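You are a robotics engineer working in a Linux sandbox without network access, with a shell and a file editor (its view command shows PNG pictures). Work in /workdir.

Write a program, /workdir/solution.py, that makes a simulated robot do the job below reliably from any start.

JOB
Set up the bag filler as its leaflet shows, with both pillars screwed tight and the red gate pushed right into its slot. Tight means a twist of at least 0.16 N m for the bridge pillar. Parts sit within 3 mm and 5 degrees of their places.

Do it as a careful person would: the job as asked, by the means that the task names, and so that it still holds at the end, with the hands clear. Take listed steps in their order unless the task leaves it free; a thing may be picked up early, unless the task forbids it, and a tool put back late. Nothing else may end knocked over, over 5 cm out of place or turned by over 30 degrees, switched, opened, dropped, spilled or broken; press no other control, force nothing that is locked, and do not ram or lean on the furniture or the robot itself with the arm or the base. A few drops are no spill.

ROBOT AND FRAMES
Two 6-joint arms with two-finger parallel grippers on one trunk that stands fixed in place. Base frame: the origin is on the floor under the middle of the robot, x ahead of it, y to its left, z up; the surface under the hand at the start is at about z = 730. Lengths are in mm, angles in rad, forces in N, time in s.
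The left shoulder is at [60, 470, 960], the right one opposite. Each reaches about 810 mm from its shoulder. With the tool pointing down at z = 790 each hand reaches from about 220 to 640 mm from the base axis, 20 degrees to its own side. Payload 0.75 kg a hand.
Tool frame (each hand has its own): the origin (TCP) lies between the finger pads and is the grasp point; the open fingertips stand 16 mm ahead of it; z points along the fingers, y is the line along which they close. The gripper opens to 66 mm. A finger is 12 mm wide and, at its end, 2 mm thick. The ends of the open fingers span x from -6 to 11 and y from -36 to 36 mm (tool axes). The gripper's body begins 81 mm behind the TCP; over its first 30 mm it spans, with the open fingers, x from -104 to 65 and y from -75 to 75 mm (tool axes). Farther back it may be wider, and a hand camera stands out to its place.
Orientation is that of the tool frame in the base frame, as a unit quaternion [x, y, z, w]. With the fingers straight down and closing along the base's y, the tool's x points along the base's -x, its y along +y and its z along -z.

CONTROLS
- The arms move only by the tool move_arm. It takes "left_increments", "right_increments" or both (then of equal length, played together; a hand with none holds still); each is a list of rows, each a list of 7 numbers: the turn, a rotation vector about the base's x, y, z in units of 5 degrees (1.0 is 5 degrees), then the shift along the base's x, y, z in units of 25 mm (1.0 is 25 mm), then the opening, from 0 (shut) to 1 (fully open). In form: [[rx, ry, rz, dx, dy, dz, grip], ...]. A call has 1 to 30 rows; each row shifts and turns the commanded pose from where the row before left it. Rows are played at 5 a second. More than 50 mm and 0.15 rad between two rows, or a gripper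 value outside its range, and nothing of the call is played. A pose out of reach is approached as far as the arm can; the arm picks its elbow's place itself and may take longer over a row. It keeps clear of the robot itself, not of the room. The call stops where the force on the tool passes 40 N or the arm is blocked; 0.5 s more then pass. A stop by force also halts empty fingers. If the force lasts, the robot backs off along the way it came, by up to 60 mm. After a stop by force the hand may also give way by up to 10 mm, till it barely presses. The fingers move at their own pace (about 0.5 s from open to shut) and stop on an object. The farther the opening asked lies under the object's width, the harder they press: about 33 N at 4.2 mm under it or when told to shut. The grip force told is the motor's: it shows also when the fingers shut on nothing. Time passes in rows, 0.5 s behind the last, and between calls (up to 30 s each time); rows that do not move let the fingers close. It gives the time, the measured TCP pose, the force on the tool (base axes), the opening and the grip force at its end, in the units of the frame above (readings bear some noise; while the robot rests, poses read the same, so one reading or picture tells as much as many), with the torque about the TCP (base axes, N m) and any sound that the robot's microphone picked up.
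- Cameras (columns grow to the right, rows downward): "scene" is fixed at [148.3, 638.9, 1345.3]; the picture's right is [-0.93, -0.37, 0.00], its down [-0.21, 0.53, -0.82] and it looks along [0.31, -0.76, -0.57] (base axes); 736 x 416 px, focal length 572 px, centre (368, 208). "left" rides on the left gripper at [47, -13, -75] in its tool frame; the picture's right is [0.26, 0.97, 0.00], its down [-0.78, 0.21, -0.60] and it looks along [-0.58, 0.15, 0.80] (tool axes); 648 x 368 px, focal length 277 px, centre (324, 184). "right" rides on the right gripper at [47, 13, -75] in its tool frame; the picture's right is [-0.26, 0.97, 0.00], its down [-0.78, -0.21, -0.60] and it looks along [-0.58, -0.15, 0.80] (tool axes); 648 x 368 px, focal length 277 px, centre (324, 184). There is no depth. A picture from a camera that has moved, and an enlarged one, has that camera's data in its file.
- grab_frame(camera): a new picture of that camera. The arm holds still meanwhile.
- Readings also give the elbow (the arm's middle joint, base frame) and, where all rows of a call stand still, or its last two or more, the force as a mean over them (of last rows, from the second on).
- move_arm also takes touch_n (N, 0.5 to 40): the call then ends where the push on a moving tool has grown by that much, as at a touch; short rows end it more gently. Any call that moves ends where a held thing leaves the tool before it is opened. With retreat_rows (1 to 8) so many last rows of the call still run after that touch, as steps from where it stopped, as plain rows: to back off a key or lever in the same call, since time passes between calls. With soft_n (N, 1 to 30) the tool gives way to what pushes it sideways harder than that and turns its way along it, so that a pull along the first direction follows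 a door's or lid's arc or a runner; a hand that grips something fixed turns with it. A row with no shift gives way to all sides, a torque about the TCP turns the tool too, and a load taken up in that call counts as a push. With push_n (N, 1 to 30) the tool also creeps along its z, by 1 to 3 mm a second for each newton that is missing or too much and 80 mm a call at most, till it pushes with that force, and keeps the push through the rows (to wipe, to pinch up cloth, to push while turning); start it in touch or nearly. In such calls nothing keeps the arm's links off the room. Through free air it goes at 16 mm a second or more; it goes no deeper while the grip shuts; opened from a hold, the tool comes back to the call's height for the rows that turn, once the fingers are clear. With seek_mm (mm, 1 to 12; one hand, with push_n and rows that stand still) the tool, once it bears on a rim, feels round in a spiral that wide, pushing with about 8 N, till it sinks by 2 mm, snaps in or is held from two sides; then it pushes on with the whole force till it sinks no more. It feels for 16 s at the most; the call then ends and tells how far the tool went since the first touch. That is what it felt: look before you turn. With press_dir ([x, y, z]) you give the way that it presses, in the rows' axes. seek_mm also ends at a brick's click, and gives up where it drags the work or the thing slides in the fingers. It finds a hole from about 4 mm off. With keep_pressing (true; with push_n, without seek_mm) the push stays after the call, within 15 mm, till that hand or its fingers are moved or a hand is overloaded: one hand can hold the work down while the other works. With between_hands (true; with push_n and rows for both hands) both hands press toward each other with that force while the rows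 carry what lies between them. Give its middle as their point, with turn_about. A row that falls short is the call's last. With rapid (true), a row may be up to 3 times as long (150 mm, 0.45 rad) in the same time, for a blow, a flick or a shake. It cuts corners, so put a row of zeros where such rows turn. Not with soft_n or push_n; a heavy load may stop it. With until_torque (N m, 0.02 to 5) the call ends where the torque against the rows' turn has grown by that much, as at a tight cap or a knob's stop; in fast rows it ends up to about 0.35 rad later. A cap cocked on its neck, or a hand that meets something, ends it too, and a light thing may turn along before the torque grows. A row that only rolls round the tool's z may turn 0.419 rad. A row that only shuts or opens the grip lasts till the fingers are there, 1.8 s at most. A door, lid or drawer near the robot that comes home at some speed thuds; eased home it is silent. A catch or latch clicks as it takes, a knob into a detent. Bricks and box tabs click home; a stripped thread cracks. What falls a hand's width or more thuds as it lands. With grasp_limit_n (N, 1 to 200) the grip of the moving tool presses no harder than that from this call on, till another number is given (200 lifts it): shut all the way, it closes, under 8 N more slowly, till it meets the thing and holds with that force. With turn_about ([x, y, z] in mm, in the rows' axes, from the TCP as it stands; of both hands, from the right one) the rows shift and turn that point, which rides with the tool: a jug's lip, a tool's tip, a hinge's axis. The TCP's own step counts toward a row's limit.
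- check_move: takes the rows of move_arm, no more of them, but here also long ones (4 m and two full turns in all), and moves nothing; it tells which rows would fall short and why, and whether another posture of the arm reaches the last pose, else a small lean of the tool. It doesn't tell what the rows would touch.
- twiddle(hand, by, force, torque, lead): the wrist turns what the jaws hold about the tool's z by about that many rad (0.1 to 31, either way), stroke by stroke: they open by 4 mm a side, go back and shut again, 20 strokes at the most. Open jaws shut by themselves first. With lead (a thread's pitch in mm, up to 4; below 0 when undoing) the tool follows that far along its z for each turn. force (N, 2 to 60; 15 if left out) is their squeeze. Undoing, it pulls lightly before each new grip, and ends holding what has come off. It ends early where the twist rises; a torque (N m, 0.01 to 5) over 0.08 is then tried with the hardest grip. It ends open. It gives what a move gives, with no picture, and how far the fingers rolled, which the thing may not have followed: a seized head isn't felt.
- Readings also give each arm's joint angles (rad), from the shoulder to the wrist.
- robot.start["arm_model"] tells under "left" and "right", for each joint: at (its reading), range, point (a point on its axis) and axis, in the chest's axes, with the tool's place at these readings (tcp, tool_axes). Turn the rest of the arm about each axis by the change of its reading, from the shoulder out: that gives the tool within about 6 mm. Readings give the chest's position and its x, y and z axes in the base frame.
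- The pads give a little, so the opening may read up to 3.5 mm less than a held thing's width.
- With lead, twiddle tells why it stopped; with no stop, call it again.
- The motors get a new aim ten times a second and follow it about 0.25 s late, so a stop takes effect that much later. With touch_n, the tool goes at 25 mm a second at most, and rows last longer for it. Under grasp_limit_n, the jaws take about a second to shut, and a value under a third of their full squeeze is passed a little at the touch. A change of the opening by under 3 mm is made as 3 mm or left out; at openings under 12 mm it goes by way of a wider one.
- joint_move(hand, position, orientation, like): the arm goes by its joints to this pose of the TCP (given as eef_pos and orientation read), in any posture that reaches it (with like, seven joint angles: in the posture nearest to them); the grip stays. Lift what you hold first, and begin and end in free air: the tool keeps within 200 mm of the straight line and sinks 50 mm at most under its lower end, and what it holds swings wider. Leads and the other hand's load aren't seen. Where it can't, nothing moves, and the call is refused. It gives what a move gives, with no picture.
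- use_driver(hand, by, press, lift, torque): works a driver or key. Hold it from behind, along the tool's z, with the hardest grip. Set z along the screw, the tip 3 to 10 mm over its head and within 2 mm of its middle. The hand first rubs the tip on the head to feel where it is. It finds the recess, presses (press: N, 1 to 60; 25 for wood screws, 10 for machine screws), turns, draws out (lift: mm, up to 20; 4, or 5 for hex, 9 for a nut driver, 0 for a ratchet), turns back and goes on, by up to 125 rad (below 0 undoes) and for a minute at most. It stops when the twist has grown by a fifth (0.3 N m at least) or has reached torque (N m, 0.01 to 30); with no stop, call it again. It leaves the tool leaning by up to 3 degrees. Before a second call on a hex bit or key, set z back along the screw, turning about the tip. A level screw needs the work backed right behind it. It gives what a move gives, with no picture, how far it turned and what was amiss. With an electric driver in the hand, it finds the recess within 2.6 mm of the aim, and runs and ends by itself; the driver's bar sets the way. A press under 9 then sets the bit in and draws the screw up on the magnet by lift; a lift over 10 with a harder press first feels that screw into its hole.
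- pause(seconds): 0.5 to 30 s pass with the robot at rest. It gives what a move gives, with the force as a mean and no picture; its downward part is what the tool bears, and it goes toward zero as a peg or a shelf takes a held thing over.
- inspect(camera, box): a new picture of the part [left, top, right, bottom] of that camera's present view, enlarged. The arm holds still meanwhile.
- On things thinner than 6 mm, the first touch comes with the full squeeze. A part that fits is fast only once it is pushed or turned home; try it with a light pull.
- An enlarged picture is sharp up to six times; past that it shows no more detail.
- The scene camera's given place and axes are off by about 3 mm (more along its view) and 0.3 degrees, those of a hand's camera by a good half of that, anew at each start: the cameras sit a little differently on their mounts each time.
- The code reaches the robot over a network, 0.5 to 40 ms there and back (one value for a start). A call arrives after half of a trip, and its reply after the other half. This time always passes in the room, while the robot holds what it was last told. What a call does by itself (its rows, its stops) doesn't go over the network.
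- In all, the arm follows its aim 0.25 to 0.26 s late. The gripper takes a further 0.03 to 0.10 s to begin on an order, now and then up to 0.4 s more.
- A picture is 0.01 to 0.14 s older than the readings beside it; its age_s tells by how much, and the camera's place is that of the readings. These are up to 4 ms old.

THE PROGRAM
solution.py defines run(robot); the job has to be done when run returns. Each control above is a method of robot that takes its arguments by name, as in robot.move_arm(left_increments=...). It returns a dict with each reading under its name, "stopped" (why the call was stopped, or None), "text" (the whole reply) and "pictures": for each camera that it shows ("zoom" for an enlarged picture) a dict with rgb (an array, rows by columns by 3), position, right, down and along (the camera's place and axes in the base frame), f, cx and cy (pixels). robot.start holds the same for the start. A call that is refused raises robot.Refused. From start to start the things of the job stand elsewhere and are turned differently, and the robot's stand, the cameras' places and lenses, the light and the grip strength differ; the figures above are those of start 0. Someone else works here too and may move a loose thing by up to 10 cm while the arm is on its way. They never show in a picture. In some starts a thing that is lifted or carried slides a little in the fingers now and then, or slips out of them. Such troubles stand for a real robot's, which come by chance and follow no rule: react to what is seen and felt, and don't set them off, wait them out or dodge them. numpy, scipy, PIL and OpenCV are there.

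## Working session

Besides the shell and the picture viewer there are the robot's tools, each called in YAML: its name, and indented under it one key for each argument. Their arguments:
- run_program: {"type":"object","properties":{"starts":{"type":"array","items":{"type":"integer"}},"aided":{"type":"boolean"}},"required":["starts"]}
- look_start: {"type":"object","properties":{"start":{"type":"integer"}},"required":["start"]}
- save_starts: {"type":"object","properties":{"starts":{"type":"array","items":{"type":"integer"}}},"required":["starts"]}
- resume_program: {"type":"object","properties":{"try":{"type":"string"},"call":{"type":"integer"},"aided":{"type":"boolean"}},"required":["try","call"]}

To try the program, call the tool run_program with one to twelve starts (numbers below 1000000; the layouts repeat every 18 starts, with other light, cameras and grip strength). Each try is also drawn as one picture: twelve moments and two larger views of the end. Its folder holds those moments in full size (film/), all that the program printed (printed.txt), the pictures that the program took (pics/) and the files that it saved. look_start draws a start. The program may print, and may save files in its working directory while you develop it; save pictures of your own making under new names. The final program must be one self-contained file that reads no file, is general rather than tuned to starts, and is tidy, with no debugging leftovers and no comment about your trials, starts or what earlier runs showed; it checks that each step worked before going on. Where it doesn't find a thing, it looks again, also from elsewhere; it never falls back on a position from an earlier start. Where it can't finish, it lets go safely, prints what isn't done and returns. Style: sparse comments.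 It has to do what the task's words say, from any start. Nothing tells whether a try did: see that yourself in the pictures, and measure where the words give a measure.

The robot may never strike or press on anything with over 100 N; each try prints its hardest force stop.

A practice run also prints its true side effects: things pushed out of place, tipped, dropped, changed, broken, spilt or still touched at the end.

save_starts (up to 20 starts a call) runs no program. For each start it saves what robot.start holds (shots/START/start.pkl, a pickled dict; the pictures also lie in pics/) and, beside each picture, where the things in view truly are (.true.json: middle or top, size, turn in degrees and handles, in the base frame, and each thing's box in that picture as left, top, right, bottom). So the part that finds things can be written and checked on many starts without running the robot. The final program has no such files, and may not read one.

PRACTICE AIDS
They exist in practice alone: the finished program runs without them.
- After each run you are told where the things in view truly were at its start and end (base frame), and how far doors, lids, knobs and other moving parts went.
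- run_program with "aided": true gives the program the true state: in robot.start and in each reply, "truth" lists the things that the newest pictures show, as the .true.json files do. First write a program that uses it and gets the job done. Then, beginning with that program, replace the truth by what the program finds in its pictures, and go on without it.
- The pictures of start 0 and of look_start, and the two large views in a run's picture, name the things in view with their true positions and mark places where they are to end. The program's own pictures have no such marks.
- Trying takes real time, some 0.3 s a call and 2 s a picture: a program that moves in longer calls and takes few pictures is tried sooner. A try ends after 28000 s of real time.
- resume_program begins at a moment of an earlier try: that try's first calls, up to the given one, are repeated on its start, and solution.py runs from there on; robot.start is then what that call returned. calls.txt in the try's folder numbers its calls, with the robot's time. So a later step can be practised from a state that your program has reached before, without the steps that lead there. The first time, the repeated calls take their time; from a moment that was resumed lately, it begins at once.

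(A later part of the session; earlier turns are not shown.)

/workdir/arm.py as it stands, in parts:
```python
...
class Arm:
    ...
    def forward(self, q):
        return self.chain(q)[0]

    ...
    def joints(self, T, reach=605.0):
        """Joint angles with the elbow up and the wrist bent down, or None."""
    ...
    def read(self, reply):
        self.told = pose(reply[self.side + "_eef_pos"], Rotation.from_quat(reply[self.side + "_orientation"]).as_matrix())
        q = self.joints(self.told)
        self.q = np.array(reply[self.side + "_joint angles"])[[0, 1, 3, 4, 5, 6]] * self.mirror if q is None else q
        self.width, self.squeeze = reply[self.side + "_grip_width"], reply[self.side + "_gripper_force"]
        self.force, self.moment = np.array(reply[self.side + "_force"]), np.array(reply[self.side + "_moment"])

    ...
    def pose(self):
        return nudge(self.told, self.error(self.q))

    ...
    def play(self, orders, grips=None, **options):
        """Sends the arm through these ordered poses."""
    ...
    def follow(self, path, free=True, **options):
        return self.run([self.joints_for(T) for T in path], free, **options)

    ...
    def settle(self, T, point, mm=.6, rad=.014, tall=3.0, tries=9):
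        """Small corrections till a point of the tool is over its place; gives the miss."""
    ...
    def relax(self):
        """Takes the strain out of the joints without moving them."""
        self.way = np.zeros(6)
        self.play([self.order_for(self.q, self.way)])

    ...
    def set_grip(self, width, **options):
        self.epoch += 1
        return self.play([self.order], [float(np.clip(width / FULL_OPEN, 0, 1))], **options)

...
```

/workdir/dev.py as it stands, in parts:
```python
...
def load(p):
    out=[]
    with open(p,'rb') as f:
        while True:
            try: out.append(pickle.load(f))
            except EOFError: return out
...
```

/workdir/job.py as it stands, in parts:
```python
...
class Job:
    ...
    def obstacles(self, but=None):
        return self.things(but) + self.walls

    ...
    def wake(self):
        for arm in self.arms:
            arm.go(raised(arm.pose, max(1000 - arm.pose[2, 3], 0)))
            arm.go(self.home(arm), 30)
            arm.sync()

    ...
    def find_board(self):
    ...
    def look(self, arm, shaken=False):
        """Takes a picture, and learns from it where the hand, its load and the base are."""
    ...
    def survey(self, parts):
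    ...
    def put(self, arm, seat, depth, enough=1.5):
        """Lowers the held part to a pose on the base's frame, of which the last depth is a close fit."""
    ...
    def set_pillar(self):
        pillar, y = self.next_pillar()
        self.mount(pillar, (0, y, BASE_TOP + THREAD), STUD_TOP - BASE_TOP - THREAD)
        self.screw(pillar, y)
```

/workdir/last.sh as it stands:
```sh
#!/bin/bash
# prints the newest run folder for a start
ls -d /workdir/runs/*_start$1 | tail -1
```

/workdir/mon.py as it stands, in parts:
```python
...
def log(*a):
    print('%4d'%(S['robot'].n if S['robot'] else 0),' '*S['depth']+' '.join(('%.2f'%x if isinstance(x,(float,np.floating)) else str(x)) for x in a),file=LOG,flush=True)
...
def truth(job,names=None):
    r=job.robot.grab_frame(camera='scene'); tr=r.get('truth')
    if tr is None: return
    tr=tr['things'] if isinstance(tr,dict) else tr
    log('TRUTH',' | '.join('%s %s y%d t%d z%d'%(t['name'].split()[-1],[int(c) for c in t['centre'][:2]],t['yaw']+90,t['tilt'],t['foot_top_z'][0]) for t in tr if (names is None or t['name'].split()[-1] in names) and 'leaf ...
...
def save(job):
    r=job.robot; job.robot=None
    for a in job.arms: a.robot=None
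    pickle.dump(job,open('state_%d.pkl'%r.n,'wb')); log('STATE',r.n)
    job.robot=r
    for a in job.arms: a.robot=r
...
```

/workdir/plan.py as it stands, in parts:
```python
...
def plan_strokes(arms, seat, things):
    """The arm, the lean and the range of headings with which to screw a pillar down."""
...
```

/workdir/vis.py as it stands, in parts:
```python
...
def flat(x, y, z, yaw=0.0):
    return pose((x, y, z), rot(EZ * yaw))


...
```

View /workdir/runs/030_start4/film.png

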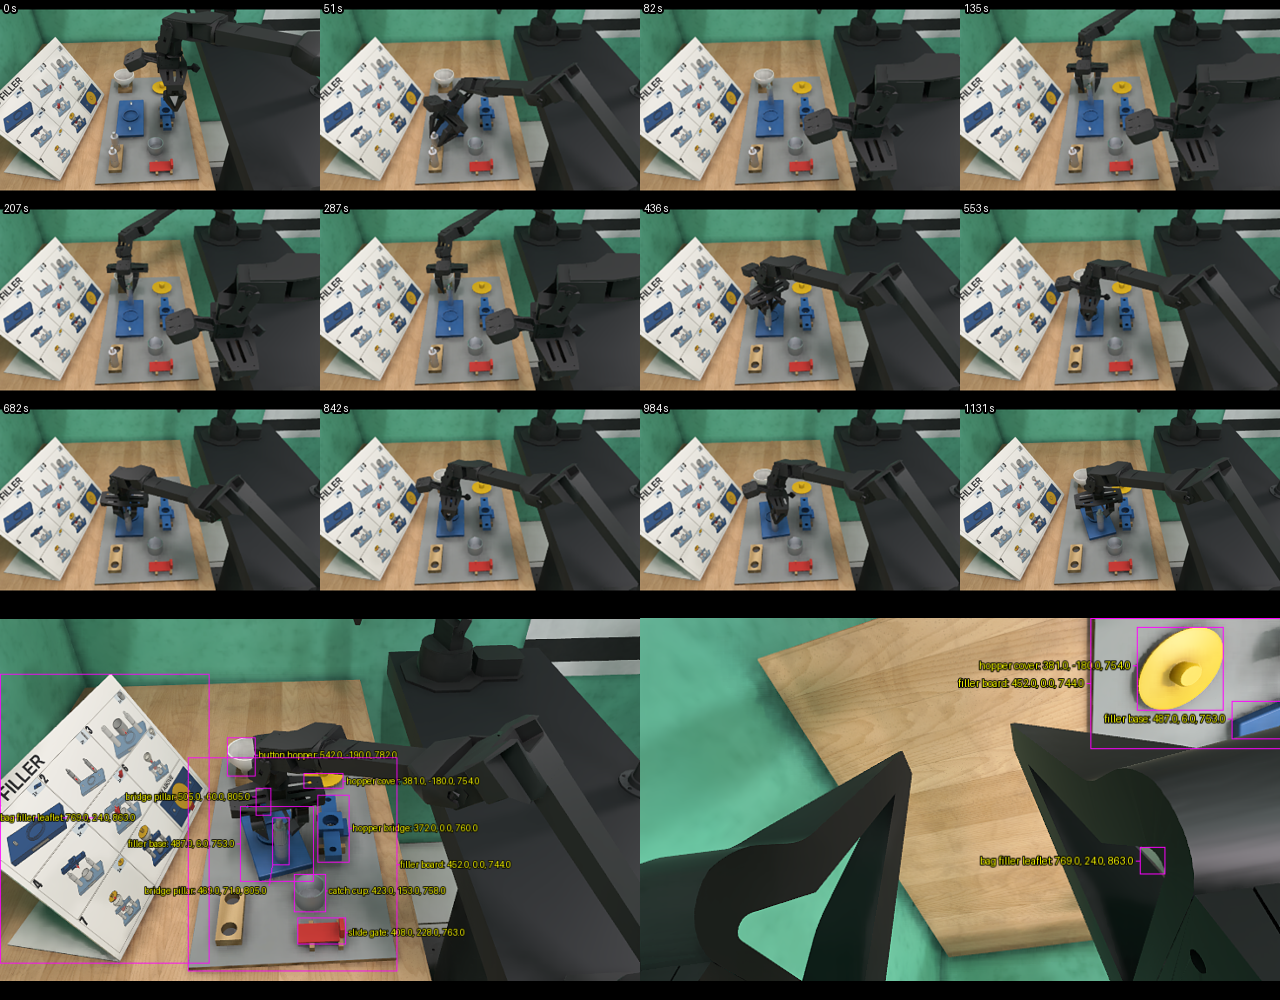

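```bash
cd /workdir && ls runs/030_start0/*.pkl | grep state; grep -h TRUTH runs/r015/mon.txt | cut -c1-200 | tail -4; grep -E "twist|TIGHTEN" runs/r015/mon.txt | cut -c1-30 | tr '\n' ' ' | sed 's/  */ /g'; echo; grep TRUTH runs/030_start4/mon.txt | cut -c1-250; python3 - <<'EOF'
from dev import *
L=load('/workdir/runs/030_start0/log.pkl')
print(L[329][0],L[329][1]); print(L[329][2]['text']); print(L[330][2]['truth'])
EOF
```

```text
runs/030_start0/state_20.pkl
  60 TRUTH pillar [500, 215] y0 t0 z739 | pillar [459, -68] y-48 t0 z760 | base [460, 0] y0 t0 z739
 255  TRUTH pillar [460, -67] y-38 t0 z755 | base [460, 1] y0 t0 z739
 303 TRUTH pillar [461, 69] y-12 t0 z760 | pillar [460, -67] y-38 t0 z755 | base [460, 1] y0 t0 z739
 484  TRUTH pillar [461, 69] y-19 t0 z755 | pillar [460, -67] y-38 t0 z755 | base [460, 1] y0 t0 z739
 79 twist 0.01 F [-14.9 -14. 90 twist 0.03 F [-14.6 -13. 108 twist 0.00 F [-6.6 -7.1 120 twist 0.03 F [1.8 2.4 6. 135 twist 0.04 F [-10.7 -11. 150 twist 0.05 F [-13.2 -14. 164 twist 0.03 F [-12.6 -12. 180 twist 0.00 F [-13.8 -12. 192 twist 0.05 F [-4.1 -5. 210 twist 0.13 F [ -8.8 -10. 225 twist 0.13 F [-8. -9.7 240 twist 0.16 F [-13.1 -14. 240 TIGHTEN 242 twist 0.17 F [-11.6 -12 243 twist 0.20 F [-14.2 -12 244 twist 0.27 F [-11.6 -11 245 twist 0.26 F [-15.4 -16 246 twist 0.26 F [-3.6 -5. 247 twist 0.30 F [-3.8 -5.5 248 twist 0.30 F [-3.8 -5.6 249 twist 0.33 F [-3.5 -5.5 327 twist -0.02 F [ 5.9 -3.8 336 twist 0.06 F [-6.7 6.5 345 twist -0.01 F [-3.2 3. 362 twist 0.01 F [-8.4 8.2 376 twist 0.02 F [-11.6 9. 394 twist 0.03 F [-5.4 4.5 407 twist 0.01 F [-9.3 8.4 425 twist 0.01 F [-12.4 13. 443 twist 0.05 F [-7.1 7.6 452 twist 0.11 F [ 2. -1.4 461 twist 0.15 F [-11.4 11. 461 TIGHTEN 463 twist 0.10 F [ 4.9 -4.3 464 twist 0.23 F [-1.7 0.5 465 twist 0.24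 F [-1.5 1.3 466 twist 0.23 F [-12.7 11 467 twist 0.21 F [-12.2 11 468 twist 0.24 F [-13. 13 469 twist 0.28 F [-3.5 2. 470 twist 0.25 F [-2.3 2.6 471 twist 0.24 F [-13.1 13 472 twist 0.28 F [-14.3 14 473 twist 0.24 F [-13.8 13 474 twist 0.25 F [-14.1 13 475 twist 0.30 F [-4.3 4.2 476 twist 0.26 F [-4. 3.3 477 twist 0.31 F [-3.6 3.1 478 twist 0.32 F [-3.7 3.5 
  20 TRUTH cup [420, 153] y0 t0 z739 | bridge [370, 0] y0 t0 z741 | gate [406, 228] y0 t0 z751 | hopper [540, -190] y0 t0 z747 | cover [379, -180] y193 t0 z739 | pillar [550, 215] y0 t0 z739 | pillar [550, 155] y0 t0 z739 | base [510, 0] y0 t0 z739 |
  59 TRUTH pillar [550, 215] y0 t0 z739 | pillar [510, -68] y-90 t0 z760 | base [510, 0] y0 t0 z739
 340  TRUTH pillar [551, 216] y0 t0 z739 | pillar [508, -68] y-86 t0 z755 | base [509, 0] y-1 t0 z739
 375 TRUTH pillar [511, 68] y-27 t0 z760 | pillar [508, -68] y-86 t0 z755 | base [510, 0] y-1 t0 z739
1009 TRUTH cup [423, 153] y0 t0 z739 | bridge [372, 0] y0 t0 z741 | gate [408, 228] y0 t0 z751 | hopper [542, -190] y0 t0 z747 | cover [381, -180] y193 t0 z739 | pillar [469, 71] y-23 t0 z755 | pillar [505, -60] y-69 t0 z755 | base [487, 6] y15 t0 z7
move_arm {'right_increments': [[0.0, 0.0, 0.0, 0.0, 0.0, 0.0, 0.6060606060606061]]}
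t: 494.8
left_eef_pos: [301.4, 408.8, 1012.3]
left_orientation: [0.006, 1.0, 0.006, 0.015]
left_force: [-0.1, 0.0, -0.5]
left_mean force: [0.04, 0.0, 0.31]
left_moment: [0.01, -0.02, 0.03]
left_grip_width: 44.4
left_gripper_force: 0.1
left_joint angles: [0.264, -0.367, 0.0, 2.103, -0.019, 1.381, 0.255]
left_elbow: [10.0, 483.0, 1261.0]
right_eef_pos: [456.1, -121.2, 825.6]
right_orientation: [0.394, 0.919, -0.001, -0.027]
right_force: [3.0, 1.5, -1.6]
right_mean force: [3.08, 2.47, -2.82]
right_moment: [0.08, -0.12, -0.01]
right_grip_width: 39.8
right_gripper_force: 0.0
right_joint angles: [0.703, 0.777, 0.0, 1.159, 0.051, 1.232, 1.496]
right_elbow: [253.0, -306.0, 1132.0]
right joints allow a turn about the tool's z of: [1.571, -4.538]
chest position: [0.0, 0.1, 960.0]
chest axes: [[1.0, 0.0, 0.0], [0.0, 1.0, 0.0], [0.0, 0.0, 1.0]]
[{'name': 'catch cup', 'centre': [342.0, 103.0, 758.0], 'size': [51.0, 51.0, 38.0], 'yaw': 18.0, 'tilt': 0, 'foot_top_z': [739.0, 777.0]}, {'name': 'hopper bridge', 'centre': [320.0, -50.0, 760.0], 'size': [166.0, 56.0, 38.0], 'yaw': -90.0, 'tilt': 0, 'foot_top_z': [741.0, 779.0]}, {'name': 'slide gate', 'centre': [355.0, 178.0, 763.0], 'size': [34.0, 74.0, 24.0], 'yaw': -90.0, 'tilt': 0, 'foot_top_z': [751.0, 775.0]}, {'name': 'button hopper', 'centre': [490.0, -240.0, 782.0], 'size': [84.0, 84.0, 70.0], 'yaw': -90.0, 'tilt': 0, 'foot_top_z': [747.0, 817.0]}, {'name': 'hopper cover', 'centre': [329.0, -230.0, 754.0], 'size': [86.0, 86.0, 30.0], 'yaw': -117.0, 'tilt': 0, 'foot_top_z': [739.0, 769.0]}, {'name': 'bridge pillar', 'centre': [459.0, -118.0, 805.0], 'size': [24.0, 24.0, 99.0], 'yaw': -115.0, 'tilt': 0, 'foot_top_z': [755.0, 854.0]}, {'name': 'bridge pillar', 'centre': [500.0, 105.0, 788.0], 'size': [24.0, 24.0, 99.0], 'yaw': -90.0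, 'tilt': 0, 'foot_top_z': [739.0, 838.0]}, {'name': 'filler base', 'centre': [459.0, -50.0, 753.0], 'size': [190.0, 100.0, 28.0], 'yaw': -90.0, 'tilt': 0, 'foot_top_z': [739.0, 767.0]}, {'name': 'filler board', 'centre': [400.0, -50.0, 744.0], 'size': [540.0, 320.0, 29.0], 'yaw': -90.0, 'tilt': 0, 'foot_top_z': [730.0, 759.0]}, {'name': 'bag filler leaflet', 'centre': [686.0, -122.0, 863.0], 'size': [420.0, 193.0, 265.0], 'yaw': -89.0, 'tilt': 0, 'foot_top_z': [730.0, 995.0]}]
```

```bash
cd /workdir && for s in 1 7 0; do grep TRUTH runs/030_start$s/mon.txt | tail -2 | grep -oE "pillar \[[0-9, -]*\] y-?[0-9]* t[0-9]* z[0-9]*" | tr '\n' ' '; echo; done; python3 - <<'EOF'
from dev import *
for s in (1,7,0):
    L=load('/workdir/runs/030_start%d/log.pkl'%s)
    out=[]
    for i,(n,k,r) in enumerate(L):
        if n=='grab_frame' and r.get('truth'):
            for t in r['truth']:
                if 'pillar' in t['name'] and t['foot_top_z'][0]>750 and t['foot_top_z'][0]<762: out.append((i,int(t['yaw']+90),t['foot_top_z'][0]))
    print(s,out)
EOF
```

```text
pillar [510, -118] y-39 t0 z760 pillar [550, 105] y0 t0 z739 pillar [512, -116] y-27 t0 z755 pillar [551, 106] y0 t0 z739 
pillar [500, 65] y0 t0 z739 pillar [460, -218] y-23 t0 z760 pillar [501, 66] y0 t0 z739 pillar [461, -217] y-29 t0 z755 
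pillar [460, -118] y-37 t0 z760 pillar [500, 105] y0 t0 z739 pillar [459, -118] y-25 t0 z755 pillar [500, 105] y0 t0 z739 
1 [(102, -39, 760.0), (106, -39, 760.0), (107, -39, 760.0), (111, -39, 760.0), (113, -39, 760.0), (115, -39, 760.0), (117, -39, 760.0), (129, 149, 759.0), (140, -24, 759.0), (155, 179, 758.0), (167, 9, 758.0), (179, 207, 757.0), (188, 35, 757.0), (200, 228, 756.0), (211, 59, 755.0), (220, -24, 755.0), (230, -26, 755.0), (244, -26, 755.0), (254, -27, 755.0), (263, -27, 755.0), (276, -27, 755.0), (286, -27, 755.0), (299, -27, 755.0), (309, -27, 755.0), (319, -27, 755.0)]
7 [(54, -24, 760.0), (58, -23, 760.0), (59, -23, 760.0), (63, -23, 760.0), (65, -23, 760.0), (67, -23, 760.0), (69, -23, 760.0), (80, 170, 760.0), (90, 0, 759.0), (102, 200, 758.0), (113, 30, 758.0), (122, 224, 757.0), (133, 53, 757.0), (142, 243, 756.0), (151, 81, 755.0), (163, -24, 755.0), (173, -26, 755.0), (182, -26, 755.0), (191, -26, 755.0), (206, -26, 755.0), (218, -27, 755.0), (227, -27, 755.0), (236, -27, 755.0), (245, -28, 755.0), (258, -29, 755.0)]
0 [(87, -37, 760.0), (91, -37, 760.0), (92, -37, 760.0), (96, -37, 760.0), (98, -37, 760.0), (100, -37, 760.0), (102, -37, 760.0), (114, 152, 759.0), (126, -18, 759.0), (139, 182, 758.0), (150, 12, 758.0), (164, 212, 757.0), (174, 42, 757.0), (185, 233, 756.0), (202, 63, 755.0), (212, -22, 755.0), (229, -22, 755.0), (240, -22, 755.0), (254, -24, 755.0), (265, -24, 755.0), (277, -24, 755.0), (289, -24, 755.0), (305, -24, 755.0), (319, -25, 755.0), (330, -25, 755.0)]
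```

```bash
cd /workdir && cat >> mon.py <<'EOF'
class Replay(Log):
    def __init__(s,robot,folder,upto):
        s.old=load('/workdir/runs/%s/log.pkl'%folder)[:upto+1]; s.r=robot; s.start=s.old[0][2]; s.Refused=robot.Refused if robot else Exception
        s.f=open('log.pkl','wb'); s.n=0; s.put('start',{},s.start)
    def __getattr__(s,name):
        def f(**k):
            s.n+=1
            if s.n<len(s.old):
                assert s.old[s.n][0]==name,(s.n,name,s.old[s.n][0])
                k,r=s.old[s.n][1:]
            else: r=getattr(s.r,name)(**k)
            s.put(name,k,r); return r
        return f
def replay(robot,folder,n):
    S['robot']=Replay(robot,folder,n); return S['robot']
def yaws(job):
    tr=job.robot.grab_frame(camera='scene')['truth']
    return [(t['name'].split()[-1],[int(c) for c in t['centre'][:2]],int(t['yaw']+90)) for t in tr if 'base' in t['name'] or ('pillar' in t['name'] and t['foot_top_z'][0]>750)]
EOF
cat > solution.py <<'EOF'
import sys; sys.path.insert(0,'/workdir')
from mon import *
def run(robot):
    job=Job(replay(robot,'030_start0',329))
    try:
        job.wake(); job.find_board(); job.survey(job.parts); truth(job)
        try: job.set_pillar()
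        except Trouble: pass
        save(job)
        pillar=list(job.mounted)[0]; stud=pose((0,-68,BASE_TOP))
        arm,tool,heading,sweep=plan_strokes(job.arms,job.base.T@stud,job.obstacles(pillar))
        def hand(t,press=0): return job.base.T@stud@flat(0,0,-press,heading-t)@tool
        for a in np.linspace(sweep,sweep/2,12): arm.follow([hand(a)])
        for limit in (12,16,20,25,30,200):
            job.look(arm,True); arm.settle(hand(sweep/2),PAD,.5,.02,5)
            arm.set_grip(0,grasp_limit_n=limit)
            arm.follow([hand(sweep/2,3)],free=False)
            q0=arm.q.copy(); o=arm.joints(arm.order,700)
            for k in range(14):
                o=o+np.eye(6)[5]*(.006 if k<6 else .02)
                arm.play([arm.forward(o)])
                m=-arm.moment@arm.pose[:3,2]
                r=job.robot.pause(seconds=.5); arm.read(r)
                log('L',limit,arm.squeeze,'ord %.1f got %.1f lag %.2f'%(np.degrees(o[5]-q0[5]),np.degrees(arm.q[5]-q0[5]),np.degrees(o[5]-arm.q[5])),'tw',m,-arm.moment@arm.pose[:3,2],yaws(job) if k%2 else '')
            arm.relax(); arm.set_grip(40)
    except: log(traceback.format_exc())
    truth(job)
EOF
```

```text
(no output)
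```

resume_program:
  try: "030_start0"
  call: 329
  aided: true

```text
start 0: the program ran to its end; ended at 718 s after 289 calls; force stops 0; side effects: none; picture: runs/031_start0/film.png
truly, at the start (base frame, mm): catch cup middle [342.0, 103.0, 758.0], turned 18.0 degrees; hopper bridge middle [320.0, -50.0, 760.0], turned -90.0 degrees; slide gate middle [356.0, 178.0, 763.0], turned -90.0 degrees; button hopper middle [490.0, -240.0, 782.0], turned -90.0 degrees; hopper cover middle [329.0, -230.0, 754.0], turned -117.0 degrees; bridge pillar middle [500.0, 165.0, 788.0], turned -90.0 degrees; bridge pillar middle [500.0, 105.0, 788.0], turned -90.0 degrees; filler base middle [460.0, -50.0, 753.0], turned -90.0 degrees; filler board middle [400.0, -50.0, 744.0], turned -90.0 degrees; bag filler leaflet middle [686.0, -122.0, 863.0], turned -89.0 degrees
truly, at the end (base frame, mm): catch cup middle [342.0, 104.0, 758.0], turned 18.0 degrees; hopper bridge middle [320.0, -49.0, 760.0], turned -90.0 degrees; slide gate middle [356.0, 179.0, 763.0], turned -90.0 degrees; button hopper middle [490.0, -239.0, 782.0], turned -90.0 degrees; hopper cover middle [329.0, -229.0, 754.0], turned -117.0 degrees; bridge pillar middle [459.0, -117.0, 805.0], turned -127.0 degrees; bridge pillar middle [500.0, 106.0, 788.0], turned -90.0 degrees; filler base middle [460.0, -49.0, 753.0], turned -90.0 degrees; filler board middle [400.0, -49.0, 744.0], turned -90.0 degrees; bag filler leaflet middle [686.0, -122.0, 863.0], turned -89.0 degrees
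```

```bash
cd /workdir && sed -n '/STATE/,$p' $(./last.sh 0)/mon.txt | cut -c1-200
```

```text
 329 STATE 329
 342 look 44 r [ 456.6 -112.9  825.9] surp [-0.02 -0.22  0.08 -0.05  0.    0.  ] base [-0.08 -0.79  0.02] cam 0.80/44 base 0.92/135
 349 settle 7 [ 0.3  -0.33 -0.86  0.41 -0.26 -0.15]
 350 grip 0 23.30 9.90 shift [ 1.22  0.23 -0.07 -0.01 -0.51 -0.1 ]
 353 L 12 10.10 ord -0.5 got -0.1 lag -0.38 tw 0.05 0.04 
 356 L 12 9.90 ord -0.1 got 0.3 lag -0.38 tw 0.07 0.07 [('pillar', [459, -118], -25), ('base', [459, -50], 0)]
 358 L 12 10.20 ord 0.2 got 0.3 lag -0.03 tw 0.11 0.11 
 361 L 12 10.30 ord 0.6 got 0.4 lag 0.21 tw 0.10 0.11 [('pillar', [459, -118], -25), ('base', [459, -50], 0)]
 363 L 12 10.00 ord 0.9 got 0.7 lag 0.20 tw 0.18 0.17 
 366 L 12 9.60 ord 1.3 got 0.9 lag 0.39 tw 0.16 0.22 [('pillar', [459, -118], -25), ('base', [459, -50], 0)]
 368 L 12 9.80 ord 2.4 got 2.1 lag 0.26 tw 0.17 0.15 
 371 L 12 10.20 ord 3.6 got 3.1 lag 0.45 tw 0.14 0.20 [('pillar', [459, -118], -25), ('base', [459, -50], 0)]
 373 L 12 10.30 ord 4.7 got 4.5 lag 0.21 tw 0.18 0.13 
 376 L 12 10.40 ord 5.8 got 5.3 lag 0.53 tw 0.15 0.16 [('pillar', [459, -118], -25), ('base', [459, -50], 0)]
 378 L 12 10.30 ord 7.0 got 6.6 lag 0.35 tw 0.17 0.13 
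 381 L 12 10.30 ord 8.1 got 7.7 lag 0.40 tw 0.14 0.16 [('pillar', [459, -118], -25), ('base', [459, -50], 0)]
 383 L 12 9.80 ord 9.3 got 8.7 lag 0.58 tw 0.11 0.10 
 386 L 12 9.90 ord 10.4 got 10.3 lag 0.10 tw 0.13 0.11 [('pillar', [459, -118], -25), ('base', [459, -50], 0)]
 388 grip 40 40.50 0.10 shift [-0.23  1.62  0.2   0.25 -0.05  0.22]
 389 look 45 r [ 458.3 -112.6  823.3] surp [ 0.13  0.04  0.04 -0.01 -0.01  0.03] base [ 0.08  0.06 -0.1 ] cam 0.86/66 base 0.87/134
 397 settle 8 [ 0.08  0.23 -2.38  0.54 -0.06  0.2 ]
 398 grip 0 23.10 15.90 shift [ 0.88  0.71  0.2   0.48 -0.29  0.14]
 401 L 16 15.60 ord -0.2 got -0.0 lag -0.18 tw 0.11 0.13 
 404 L 16 15.40 ord 0.1 got 0.1 lag 0.02 tw 0.09 0.07 [('pillar', [459, -118], -25), ('base', [459, -50], 0)]
 406 L 16 15.60 ord 0.5 got 0.2 lag 0.26 tw 0.19 0.19 
 409 L 16 15.70 ord 0.8 got 0.2 lag 0.68 tw 0.17 0.15 [('pillar', [459, -118], -25), ('base', [459, -50], 0)]
 411 L 16 16.00 ord 1.2 got 0.3 lag 0.87 tw 0.20 0.25 
 414 L 16 15.30 ord 1.5 got 0.5 lag 1.00 tw 0.20 0.20 [('pillar', [459, -118], -25), ('base', [459, -50], 0)]
 416 L 16 15.70 ord 2.7 got 1.7 lag 0.93 tw 0.25 0.18 
 419 L 16 15.60 ord 3.8 got 3.0 lag 0.80 tw 0.16 0.14 [('pillar', [459, -118], -25), ('base', [459, -50], 0)]
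 421 L 16 16.00 ord 5.0 got 4.3 lag 0.67 tw 0.13 0.13 
 424 L 16 16.30 ord 6.1 got 5.6 lag 0.53 tw 0.14 0.17 [('pillar', [459, -118], -25), ('base', [459, -50], 0)]
 426 L 16 16.20 ord 7.3 got 6.6 lag 0.70 tw 0.19 0.15 
 429 L 16 15.50 ord 8.4 got 8.1 lag 0.30 tw 0.14 0.14 [('pillar', [459, -118], -25), ('base', [459, -50], 0)]
 431 L 16 16.30 ord 9.5 got 9.1 lag 0.46 tw 0.12 0.09 
 434 L 16 15.80 ord 10.7 got 10.4 lag 0.29 tw 0.14 0.07 [('pillar', [459, -118], -25), ('base', [459, -50], 0)]
 436 grip 40 40.30 0.00 shift [-0.21  1.13 -0.08  0.03 -0.11  0.25]
 437 look 46 r [ 458.5 -112.6  825.5] surp [-0.05 -0.18  0.06 -0.02  0.   -0.02] base [-0.18  0.12  0.04] cam 0.76/58 base 0.88/135
 442 settle 5 [-0.11 -0.14 -0.68  0.03  0.08 -0.37]
 443 grip 0 23.10 17.40 shift [ 0.35 -0.14  0.08 -0.05 -0.15  0.02]
 446 L 20 17.50 ord 0.3 got 0.1 lag 0.19 tw 0.12 0.13 
 449 L 20 17.30 ord 0.6 got 0.1 lag 0.53 tw 0.18 0.18 [('pillar', [459, -118], -25), ('base', [459, -50], 0)]
 451 L 20 17.70 ord 1.0 got 0.3 lag 0.71 tw 0.22 0.16 
 454 L 20 17.90 ord 1.3 got 1.1 lag 0.20 tw 0.13 0.18 [('pillar', [459, -118], -25), ('base', [459, -50], 0)]
 456 L 20 17.10 ord 1.7 got 1.0 lag 0.62 tw 0.16 0.17 
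 459 L 20 17.30 ord 2.0 got 1.2 lag 0.85 tw 0.17 0.17 [('pillar', [459, -118], -25), ('base', [459, -50], 0)]
 461 L 20 17.30 ord 3.2 got 1.7 lag 1.50 tw 0.21 0.25 
 464 L 20 18.40 ord 4.3 got 3.3 lag 1.03 tw 0.16 0.15 [('pillar', [459, -118], -25), ('base', [459, -50], 0)]
 466 L 20 17.80 ord 5.5 got 4.5 lag 0.95 tw 0.27 0.23 
 469 L 20 18.00 ord 6.6 got 5.9 lag 0.68 tw 0.13 0.17 [('pillar', [459, -118], -25), ('base', [459, -50], 0)]
 471 L 20 18.00 ord 7.7 got 7.2 lag 0.58 tw 0.14 0.12 
 474 L 20 17.70 ord 8.9 got 8.6 lag 0.32 tw 0.14 0.11 [('pillar', [459, -118], -25), ('base', [459, -50], 0)]
 476 L 20 17.60 ord 10.0 got 9.0 lag 1.01 tw 0.21 0.17 
 479 L 20 17.60 ord 11.2 got 10.7 lag 0.50 tw 0.18 0.10 [('pillar', [459, -118], -25), ('base', [459, -50], 0)]
 481 grip 40 40.00 0.10 shift [-1.6   1.53  0.21 -0.11 -0.03  0.36]
 482 look 47 r [ 456.6 -112.5  824.6] surp [-0.1  -0.07 -0.02 -0.    0.01 -0.02] base [ 0.07  0.   -0.02] cam 0.80/66 base 0.91/138
 490 settle 8 [-0.12 -0.2  -1.83  0.11  0.12 -0.13]
 491 grip 0 22.90 23.20 shift [-0.42 -0.26  0.2  -0.04  0.1   0.16]
 494 L 25 22.70 ord 0.1 got -0.0 lag 0.18 tw 0.12 0.17 
 497 L 25 23.10 ord 0.5 got -0.1 lag 0.56 tw 0.21 0.16 [('pillar', [459, -118], -25), ('base', [459, -50], 0)]
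 499 L 25 23.10 ord 0.8 got 0.0 lag 0.80 tw 0.18 0.19 
 502 L 25 22.20 ord 1.2 got -0.0 lag 1.23 tw 0.26 0.28 [('pillar', [459, -117], -25), ('base', [460, -50], 0)]
 504 L 25 23.20 ord 1.5 got -0.0 lag 1.57 tw 0.26 0.24 
 507 L 25 23.40 ord 1.9 got 0.5 lag 1.33 tw 0.29 0.27 [('pillar', [459, -117], -25), ('base', [460, -49], 0)]
 509 L 25 23.20 ord 3.0 got 1.7 lag 1.31 tw 0.22 0.23 
 512 L 25 22.50 ord 4.2 got 2.6 lag 1.55 tw 0.26 0.26 [('pillar', [459, -117], -25), ('base', [460, -49], 0)]
 514 L 25 23.70 ord 5.3 got 4.2 lag 1.13 tw 0.20 0.17 
 517 L 25 23.60 ord 6.5 got 5.1 lag 1.30 tw 0.29 0.22 [('pillar', [459, -117], -25), ('base', [460, -49], 0)]
 519 L 25 23.50 ord 7.6 got 6.8 lag 0.83 tw 0.19 0.16 
 522 L 25 23.40 ord 8.7 got 7.8 lag 0.94 tw 0.22 0.18 [('pillar', [459, -117], -25), ('base', [460, -49], 0)]
 524 L 25 23.40 ord 9.9 got 8.6 lag 1.26 tw 0.21 0.20 
 527 L 25 23.30 ord 11.0 got 10.6 lag 0.46 tw 0.15 0.14 [('pillar', [459, -117], -25), ('base', [460, -49], 0)]
 529 grip 40 40.00 0.00 shift [-1.1   0.3  -0.02 -0.03  0.11  0.11]
 530 look 48 r [ 456.9 -113.6  826.4] surp [ 0.03 -0.11  0.04 -0.02 -0.    0.01] base [ 0.24  0.16 -0.12] cam 0.82/67 base 0.88/135
 533 settle 3 [ 0.28  0.3  -1.39  0.12  0.13  0.08]
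 534 grip 0 22.70 33.00 shift [ 0.18 -0.11 -0.14  0.01  0.01  0.14]
 537 L 30 32.80 ord -0.1 got 0.0 lag -0.12 tw 0.05 0.10 
 540 L 30 33.40 ord 0.2 got -0.1 lag 0.30 tw 0.13 0.17 [('pillar', [459, -117], -25), ('base', [460, -49], 0)]
 542 L 30 33.30 ord 0.6 got -0.1 lag 0.66 tw 0.21 0.20 
 545 L 30 33.00 ord 0.9 got 0.0 lag 0.88 tw 0.18 0.20 [('pillar', [459, -117], -25), ('base', [460, -49], 0)]
 547 L 30 32.60 ord 1.3 got 0.0 lag 1.25 tw 0.26 0.23 
 550 L 30 33.60 ord 1.6 got 0.0 lag 1.59 tw 0.22 0.25 [('pillar', [459, -117], -25), ('base', [460, -49], 0)]
 552 L 30 33.00 ord 2.7 got 1.1 lag 1.68 tw 0.27 0.29 
 555 L 30 33.00 ord 3.9 got 2.4 lag 1.50 tw 0.33 0.32 [('pillar', [459, -117], -27), ('base', [460, -49], 0)]
 557 L 30 32.50 ord 5.0 got 3.0 lag 2.02 tw 0.30 0.35 
 560 L 30 32.70 ord 6.2 got 4.4 lag 1.77 tw 0.34 0.30 [('pillar', [459, -117], -28), ('base', [460, -49], 0)]
 562 L 30 33.40 ord 7.3 got 5.7 lag 1.60 tw 0.27 0.26 
 565 L 30 33.80 ord 8.5 got 6.3 lag 2.19 tw 0.31 0.33 [('pillar', [459, -117], -29), ('base', [460, -49], 0)]
 567 L 30 32.60 ord 9.6 got 8.0 lag 1.58 tw 0.28 0.30 
 570 L 30 33.10 ord 10.8 got 8.7 lag 2.11 tw 0.34 0.34 [('pillar', [459, -117], -30), ('base', [460, -49], 0)]
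 572 grip 40 39.80 0.10 shift [-1.42  0.77  0.34  0.15  0.28  0.22]
 573 look 49 r [ 456.2 -113.3  826.4] surp [-0.2  -0.27  0.01 -0.04  0.03 -0.03] base [0.03 0.15 0.02] cam 0.83/63 base 0.91/134
 578 settle 5 [ 0.19 -0.37 -0.13  0.07 -0.05  0.14]
 579 grip 0 22.40 32.50 shift [ 0.47 -0.08 -0.01  0.03 -0.02 -0.08]
 582 L 200 32.60 ord -0.3 got -0.2 lag -0.05 tw 0.06 0.09 
 585 L 200 32.60 ord 0.1 got -0.2 lag 0.27 tw 0.13 0.12 [('pillar', [459, -117], -30), ('base', [460, -49], 0)]
 587 L 200 33.20 ord 0.4 got -0.2 lag 0.67 tw 0.12 0.13 
 590 L 200 32.70 ord 0.8 got -0.2 lag 1.01 tw 0.20 0.24 [('pillar', [459, -117], -30), ('base', [460, -49], 0)]
 592 L 200 33.10 ord 1.1 got -0.2 lag 1.35 tw 0.31 0.26 
 595 L 200 32.70 ord 1.5 got -0.1 lag 1.55 tw 0.21 0.26 [('pillar', [459, -117], -30), ('base', [460, -49], 0)]
 597 L 200 32.60 ord 2.6 got 0.5 lag 2.15 tw 0.38 0.37 
 600 L 200 33.10 ord 3.8 got 1.4 lag 2.33 tw 0.38 0.40 [('pillar', [459, -117], -32), ('base', [460, -49], 0)]
 602 L 200 33.00 ord 4.9 got 2.8 lag 2.07 tw 0.39 0.42 
 605 L 200 33.70 ord 6.0 got 4.0 lag 2.02 tw 0.34 0.33 [('pillar', [459, -117], -34), ('base', [460, -49], 0)]
 607 L 200 33.30 ord 7.2 got 4.7 lag 2.46 tw 0.41 0.41 
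 610 L 200 32.80 ord 8.3 got 6.5 lag 1.87 tw 0.34 0.30 [('pillar', [459, -117], -36), ('base', [460, -49], 0)]
 612 L 200 32.80 ord 9.5 got 7.3 lag 2.19 tw 0.34 0.41 
 615 L 200 33.90 ord 10.6 got 8.1 lag 2.54 tw 0.46 0.43 [('pillar', [459, -117], -37), ('base', [460, -49], 0)]
 617 grip 40 39.60 0.10 shift [-0.91  1.12 -0.3   0.   -0.    0.22]
 618 TRUTH cup [342, 104] y108 t0 z739 | bridge [320, -49] y0 t0 z741 | gate [356, 179] y0 t0 z751 | hopper [490, -239] y0 t0 z747 | cover [329, -229] y-27 t0 z739 | pillar [459, -117] y-37 t0 z755 | 
```

```bash
cd /workdir && awk '$1>=555' runs/030_start4/mon.txt | grep -v twist | cut -c1-170 | head -60; python3 - <<'EOF'
from dev import *
L=load('/workdir/runs/030_start4/log.pkl')
for i in range(686,720):
    n,k,r=L[i]
    print(i,n,np.array(r['left_eef_pos']),np.array(r['left_joint angles']),r['left_grip_width'],r['left_force'],len(k.get('left_increments',[])))
EOF
```

```text
 558  grip 40 40.00 0.10 shift [0.21 0.2  0.1  0.17 0.02 0.24]
 560  look 66 l [517.1  70.  825.7] surp [-0.25  0.   -0.14  0.01  0.04  0.01] base [0.04 0.08 0.02] cam 1.00/96 base 0.90/146
 562  settle 2 [ 0.49 -0.16  1.73 -0.12 -0.43  0.04]
 563  grip 0 23.40 11.50 shift [ 1.53 -0.42  1.32 -0.26 -0.18  0.2 ]
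 568  grip 40 40.30 0.00 shift [0.3  0.1  1.3  0.01 0.03 0.32]
 570  look 67 l [516.3  69.6 825.6] surp [-0.25  0.07 -0.05  0.02  0.03  0.03] base [ 0.   -0.18 -0.13] cam 1.00/96 base 0.83/135
 571  settle 1 [-0.01  0.41 -0.67 -0.02 -0.06 -0.33]
 572  grip 0 23.40 11.40 shift [ 1.13  0.23 -1.36 -0.   -0.14 -0.14]
 577  grip 40 40.30 0.10 shift [ 0.61 -0.51  2.79 -0.08 -0.1  -0.16]
 579  look 68 l [517.3  71.  825.5] surp [-0.14  0.03  0.03 -0.01  0.01  0.04] base [-0.2   0.22 -0.02] cam 1.00/97 base 0.90/146
 581  settle 2 [ 0.49 -0.17 -0.07 -0.33 -0.41 -0.17]
 582  grip 0 23.40 11.50 shift [ 0.02 -0.54 -0.02 -0.09  0.1  -0.28]
 587  grip 40 40.30 0.00 shift [ 1.01 -0.3   3.18 -0.08 -0.21  0.35]
 589  look 69 l [517.1  70.  825.6] surp [ 0.01 -0.01 -0.07  0.04  0.02 -0.05] base [ 0.28 -0.3   0.1 ] cam 1.00/96 base 0.88/143
 591  settle 2 [ 0.11  0.46  0.59  0.3  -0.27  0.1 ]
 592  grip 0 23.40 11.40 shift [ 0.39  0.3   0.16  0.09 -0.01 -0.06]
 597  grip 40 40.30 0.10 shift [ 1.41  0.41  0.07  0.08 -0.37  0.37]
 599  look 70 l [517.7  69.7 825.5] surp [-0.17  0.13  0.07  0.05  0.02  0.02] base [-0.04  0.02 -0.07] cam 1.00/96 base 0.89/144
 602  settle 3 [-0.07 -0.31  0.39 -0.09 -0.3   0.27]
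 603  grip 0 23.40 12.00 shift [-0.65 -0.12 -0.16 -0.07  0.1   0.21]
 608  grip 40 40.30 0.20 shift [-0.2   0.41  0.1   0.17  0.02  0.24]
 610  look 71 l [517.3  70.1 825.9] surp [-0.21  0.04 -0.03  0.01  0.02  0.03] base [-0.09  0.27 -0.06] cam 0.99/96 base 0.88/143
 615  settle 5 [ 0.39 -0.37  0.13 -0.16 -0.42  0.18]
 616  grip 0 23.40 11.60 shift [ 1.41 -0.74 -0.18 -0.09 -0.37 -0.15]
 621  grip 40 40.30 0.10 shift [ 0.81 -0.1  -0.21 -0.   -0.14  0.18]
 623  look 72 l [518.5  70.4 826.4] surp [-0.15  0.03 -0.08 -0.01  0.02  0.01] base [ 0.02 -0.23  0.04] cam 1.00/100 base 0.86/136
 625  settle 2 [ 0.16  0.42 -0.02 -0.02 -0.18  0.02]
 626  grip 0 23.40 11.90 shift [0.54 0.26 0.29 0.09 0.1  0.22]
 631  grip 40 40.30 0.10 shift [ 0.3  -0.09 -3.42 -0.   -0.31  0.2 ]
 633  look 73 l [516.5  69.2 826.7] surp [-0.43  0.19 -0.04  0.06  0.05  0.04] base [ 0.16 -0.06 -0.01] cam 1.00/97 base 0.85/140
 641  settle 8 [ 0.08  0.29 -0.64  0.02  0.03 -0.12]
 642  grip 0 23.40 11.60 shift [ 1.    0.22 -0.16  0.07 -0.16 -0.14]
 644  TIGHTEN
 645   grip 0 23.00 23.60 shift [-0.02  0.08  0.1  -0.09  0.23 -0.25]
 674  grip 40 40.00 0.00 shift [ 0.   -0.11  0.11 -0.01  0.17  0.06]
 676  look 74 l [516.   69.  826.3] surp [-0.44  0.18 -0.04  0.02  0.04  0.07] base [-2.06  0.63  1.36] cam 0.99/97 base 0.86/143
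 685  settle 9 [-0.37 -0.63 -3.32 -0.1   0.14  0.26]
 686  grip 0 22.70 11.80 shift [-0.68 -0.05 -1.64 -0.07  0.05  0.39]
 688  TIGHTEN
 689   grip 0 23.00 22.90 shift [-0.11  0.09  0.1  -0.21  0.13 -0.26]
 718  grip 40 40.30 0.10 shift [ 0.7  -0.2  -2.72 -0.08 -0.22  0.19]
 720  look 75 l [511.8  69.6 826.6] surp [-0.43  0.16 -0.01  0.03  0.04  0.08] base [-2.3   1.13  1.62] cam 0.99/85 base 0.83/138
 729  settle 9 [ 0.64 -1.88  0.18 -0.61  0.02 -0.16]
 730  grip 0 22.70 11.40 shift [-0.09 -1.76  0.8  -0.22 -0.04 -0.45]
 732  TIGHTEN
 733   grip 0 23.00 23.30 shift [ 0.    0.11  0.09 -0.21 -0.12 -0.14]
 762  grip 40 40.00 0.00 shift [ 0.1   0.01 -0.82 -0.07 -0.21  0.35]
 764  look 76 l [506.9  70.5 826.4] surp [-0.28  0.2   0.23  0.02  0.    0.12] base [-2.77  1.    1.77] cam 1.00/72 base 0.82/137
 771  settle 7 [ 0.53  0.04  0.42  0.27  0.04 -0.32]
 772  grip 0 22.70 11.80 shift [ 0.15 -0.19  0.09 -0.14 -0.01 -0.  ]
 774  TIGHTEN
 775   grip 0 23.00 23.80 shift [-0.02  0.08  0.1  -0.09  0.23 -0.36]
 804  grip 40 40.00 0.00 shift [ 0.2   0.51 -0.01  0.09 -0.05  0.33]
 806  look 77 l [502.5  72.1 826.4] surp [-0.37  0.08 -0.1  -0.03  0.04  0.09] base [-2.48  0.87  2.1 ] cam 1.00/48 base 0.75/125
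 810  settle 4 [-0.39 -0.18 -0.18  0.04  0.24 -0.55]
 811  grip 0 22.70 12.20 shift [ 0.55 -0.26  0.39 -0.06 -0.16 -0.21]
 813  TIGHTEN
 814   grip 0 23.00 23.20 shift [-0.11  0.09  0.1   0.    0.11 -0.12]
 843  grip 40 40.00 0.00 shift [-0.71  0.2  -0.2  -0.09  0.12  0.4 ]
 845  look 78 l [497.   72.2 825.4] surp [-0.02  0.05  0.06  0.04  0.01 -0.01] base [-2.1   0.87  1.85] cam 0.84/26 base 0.72/123
686 move_arm [505.9  65.  827.9] [ 0.79  0.95  0.    0.83 -0.17  1.21  0.98] 22.7 [-1.8, 2.6, -2.5] 1
687 move_arm [506.3  64.7 827.6] [ 0.79  0.95  0.    0.83 -0.18  1.21  0.98] 22.7 [-12.6, 13.9, 7.0] 2
688 move_arm [507.5  64.7 827.6] [ 0.78  0.93  0.    0.87 -0.15  1.16  0.84] 23.0 [11.7, -12.2, 0.5] 3
689 move_arm [507.4  64.8 827.7] [ 0.78  0.93  0.    0.88 -0.15  1.16  0.83] 23.0 [2.5, -3.1, 0.2] 1
690 move_arm [507.9  64.5 827.3] [ 0.78  0.93  0.    0.88 -0.15  1.16  0.83] 23.0 [0.9, -1.7, 16.1] 2
691 move_arm [507.8  64.5 827.4] [ 0.78  0.93  0.    0.88 -0.15  1.15  0.83] 23.0 [4.9, -6.1, 7.7] 2
692 move_arm [507.8  64.6 827.5] [ 0.78  0.93  0.    0.88 -0.15  1.15  0.83] 23.0 [-0.3, -1.8, 1.7] 1
693 move_arm [507.9  64.6 827.5] [ 0.78  0.93  0.    0.88 -0.14  1.15  0.81] 23.0 [4.0, -5.1, 2.6] 1
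694 move_arm [508.   64.5 827.4] [ 0.78  0.92  0.    0.89 -0.14  1.14  0.8 ] 23.0 [8.0, -9.2, 4.2] 1
695 move_arm [508.4  64.5 827.7] [ 0.78  0.92  0.    0.89 -0.14  1.14  0.78] 23.0 [9.9, -9.2, 3.8] 1
696 move_arm [508.5  64.5 827.7] [ 0.78  0.92  0.    0.89 -0.14  1.14  0.77] 23.0 [8.4, -9.3, 3.1] 1
697 move_arm [508.6  64.5 827.7] [ 0.78  0.92  0.    0.91 -0.14  1.12  0.75] 23.0 [5.5, -6.9, 2.6] 1
698 move_arm [508.7  64.4 827.7] [ 0.78  0.91  0.    0.91 -0.14  1.12  0.74] 23.0 [8.3, -9.5, 2.0] 1
699 move_arm [508.8  64.4 827.7] [ 0.78  0.91  0.    0.91 -0.13  1.12  0.73] 23.0 [8.5, -8.5, 0.8] 1
700 move_arm [509.2  64.5 827.6] [ 0.77  0.91  0.    0.91 -0.13  1.12  0.71] 23.0 [9.8, -9.9, 3.0] 1
701 move_arm [509.2  64.5 827.6] [ 0.77  0.91  0.    0.91 -0.13  1.12  0.71] 23.0 [11.7, -10.6, 3.9] 1
702 move_arm [509.3  64.4 827.6] [ 0.77  0.91  0.    0.92 -0.13  1.11  0.69] 23.0 [10.2, -10.1, 2.9] 1
703 move_arm [509.4  64.4 827.6] [ 0.77  0.9   0.    0.93 -0.13  1.1   0.67] 23.0 [11.1, -11.6, 2.7] 1
704 move_arm [509.1  64.5 827.7] [ 0.77  0.9   0.    0.93 -0.13  1.1   0.66] 23.0 [-0.5, 0.4, -0.1] 1
705 move_arm [509.3  64.4 827.6] [ 0.77  0.9   0.    0.93 -0.12  1.1   0.65] 23.0 [10.8, -10.7, 2.1] 1
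706 move_arm [508.8  64.5 827.7] [ 0.77  0.9   0.    0.93 -0.12  1.1   0.63] 23.0 [-8.1, 8.4, -0.4] 1
707 move_arm [509.2  64.3 827.6] [ 0.77  0.9   0.    0.93 -0.12  1.09  0.62] 23.0 [10.3, -11.5, 3.5] 1
708 move_arm [509.3  64.2 827.5] [ 0.77  0.9   0.    0.93 -0.12  1.09  0.61] 23.0 [10.8, -11.5, 3.7] 1
709 move_arm [509.3  64.3 827.6] [ 0.77  0.9   0.    0.93 -0.11  1.09  0.59] 23.0 [-0.2, 1.4, 0.6] 1
710 move_arm [509.4  64.2 827.5] [ 0.77  0.9   0.    0.94 -0.11  1.09  0.58] 23.0 [9.9, -10.3, 2.8] 1
711 move_arm [509.5  64.1 827.5] [ 0.77  0.9   0.    0.94 -0.11  1.08  0.56] 22.7 [10.6, -11.5, 3.3] 1
712 move_arm [509.4  64.2 827.5] [ 0.76  0.9   0.    0.94 -0.1   1.08  0.54] 22.7 [5.3, -4.2, 0.7] 1
713 move_arm [509.1  64.3 827.6] [ 0.76  0.9   0.    0.94 -0.1   1.08  0.53] 22.7 [-5.8, 6.1, 1.1] 1
714 move_arm [509.4  64.  827.5] [ 0.76  0.9   0.    0.94 -0.1   1.08  0.52] 22.7 [6.7, -5.6, 1.7] 1
715 move_arm [509.3  64.1 827.5] [ 0.76  0.9   0.    0.94 -0.1   1.08  0.5 ] 22.7 [2.8, -2.4, -0.6] 1
716 move_arm [502.3  57.2 827.2] [ 0.69  0.97  0.    0.8   0.18  1.23 -0.96] 22.3 [-7.2, 4.2, 3.7] 16
717 move_arm [502.1  57.1 827.3] [ 0.69  0.97  0.    0.79  0.18  1.24 -0.96] 22.3 [-7.0, 4.5, -0.6] 1
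718 move_arm [502.8  56.9 824.6] [ 0.7   0.97  0.    0.8   0.18  1.22 -0.96] 40.3 [12.7, -10.2, -1.3] 1
719 move_arm [506.5  64.7 827.2] [ 0.79  0.95  0.    0.83 -0.18  1.21  0.98] 40.3 [-12.4, 12.2, 1.3] 17
```

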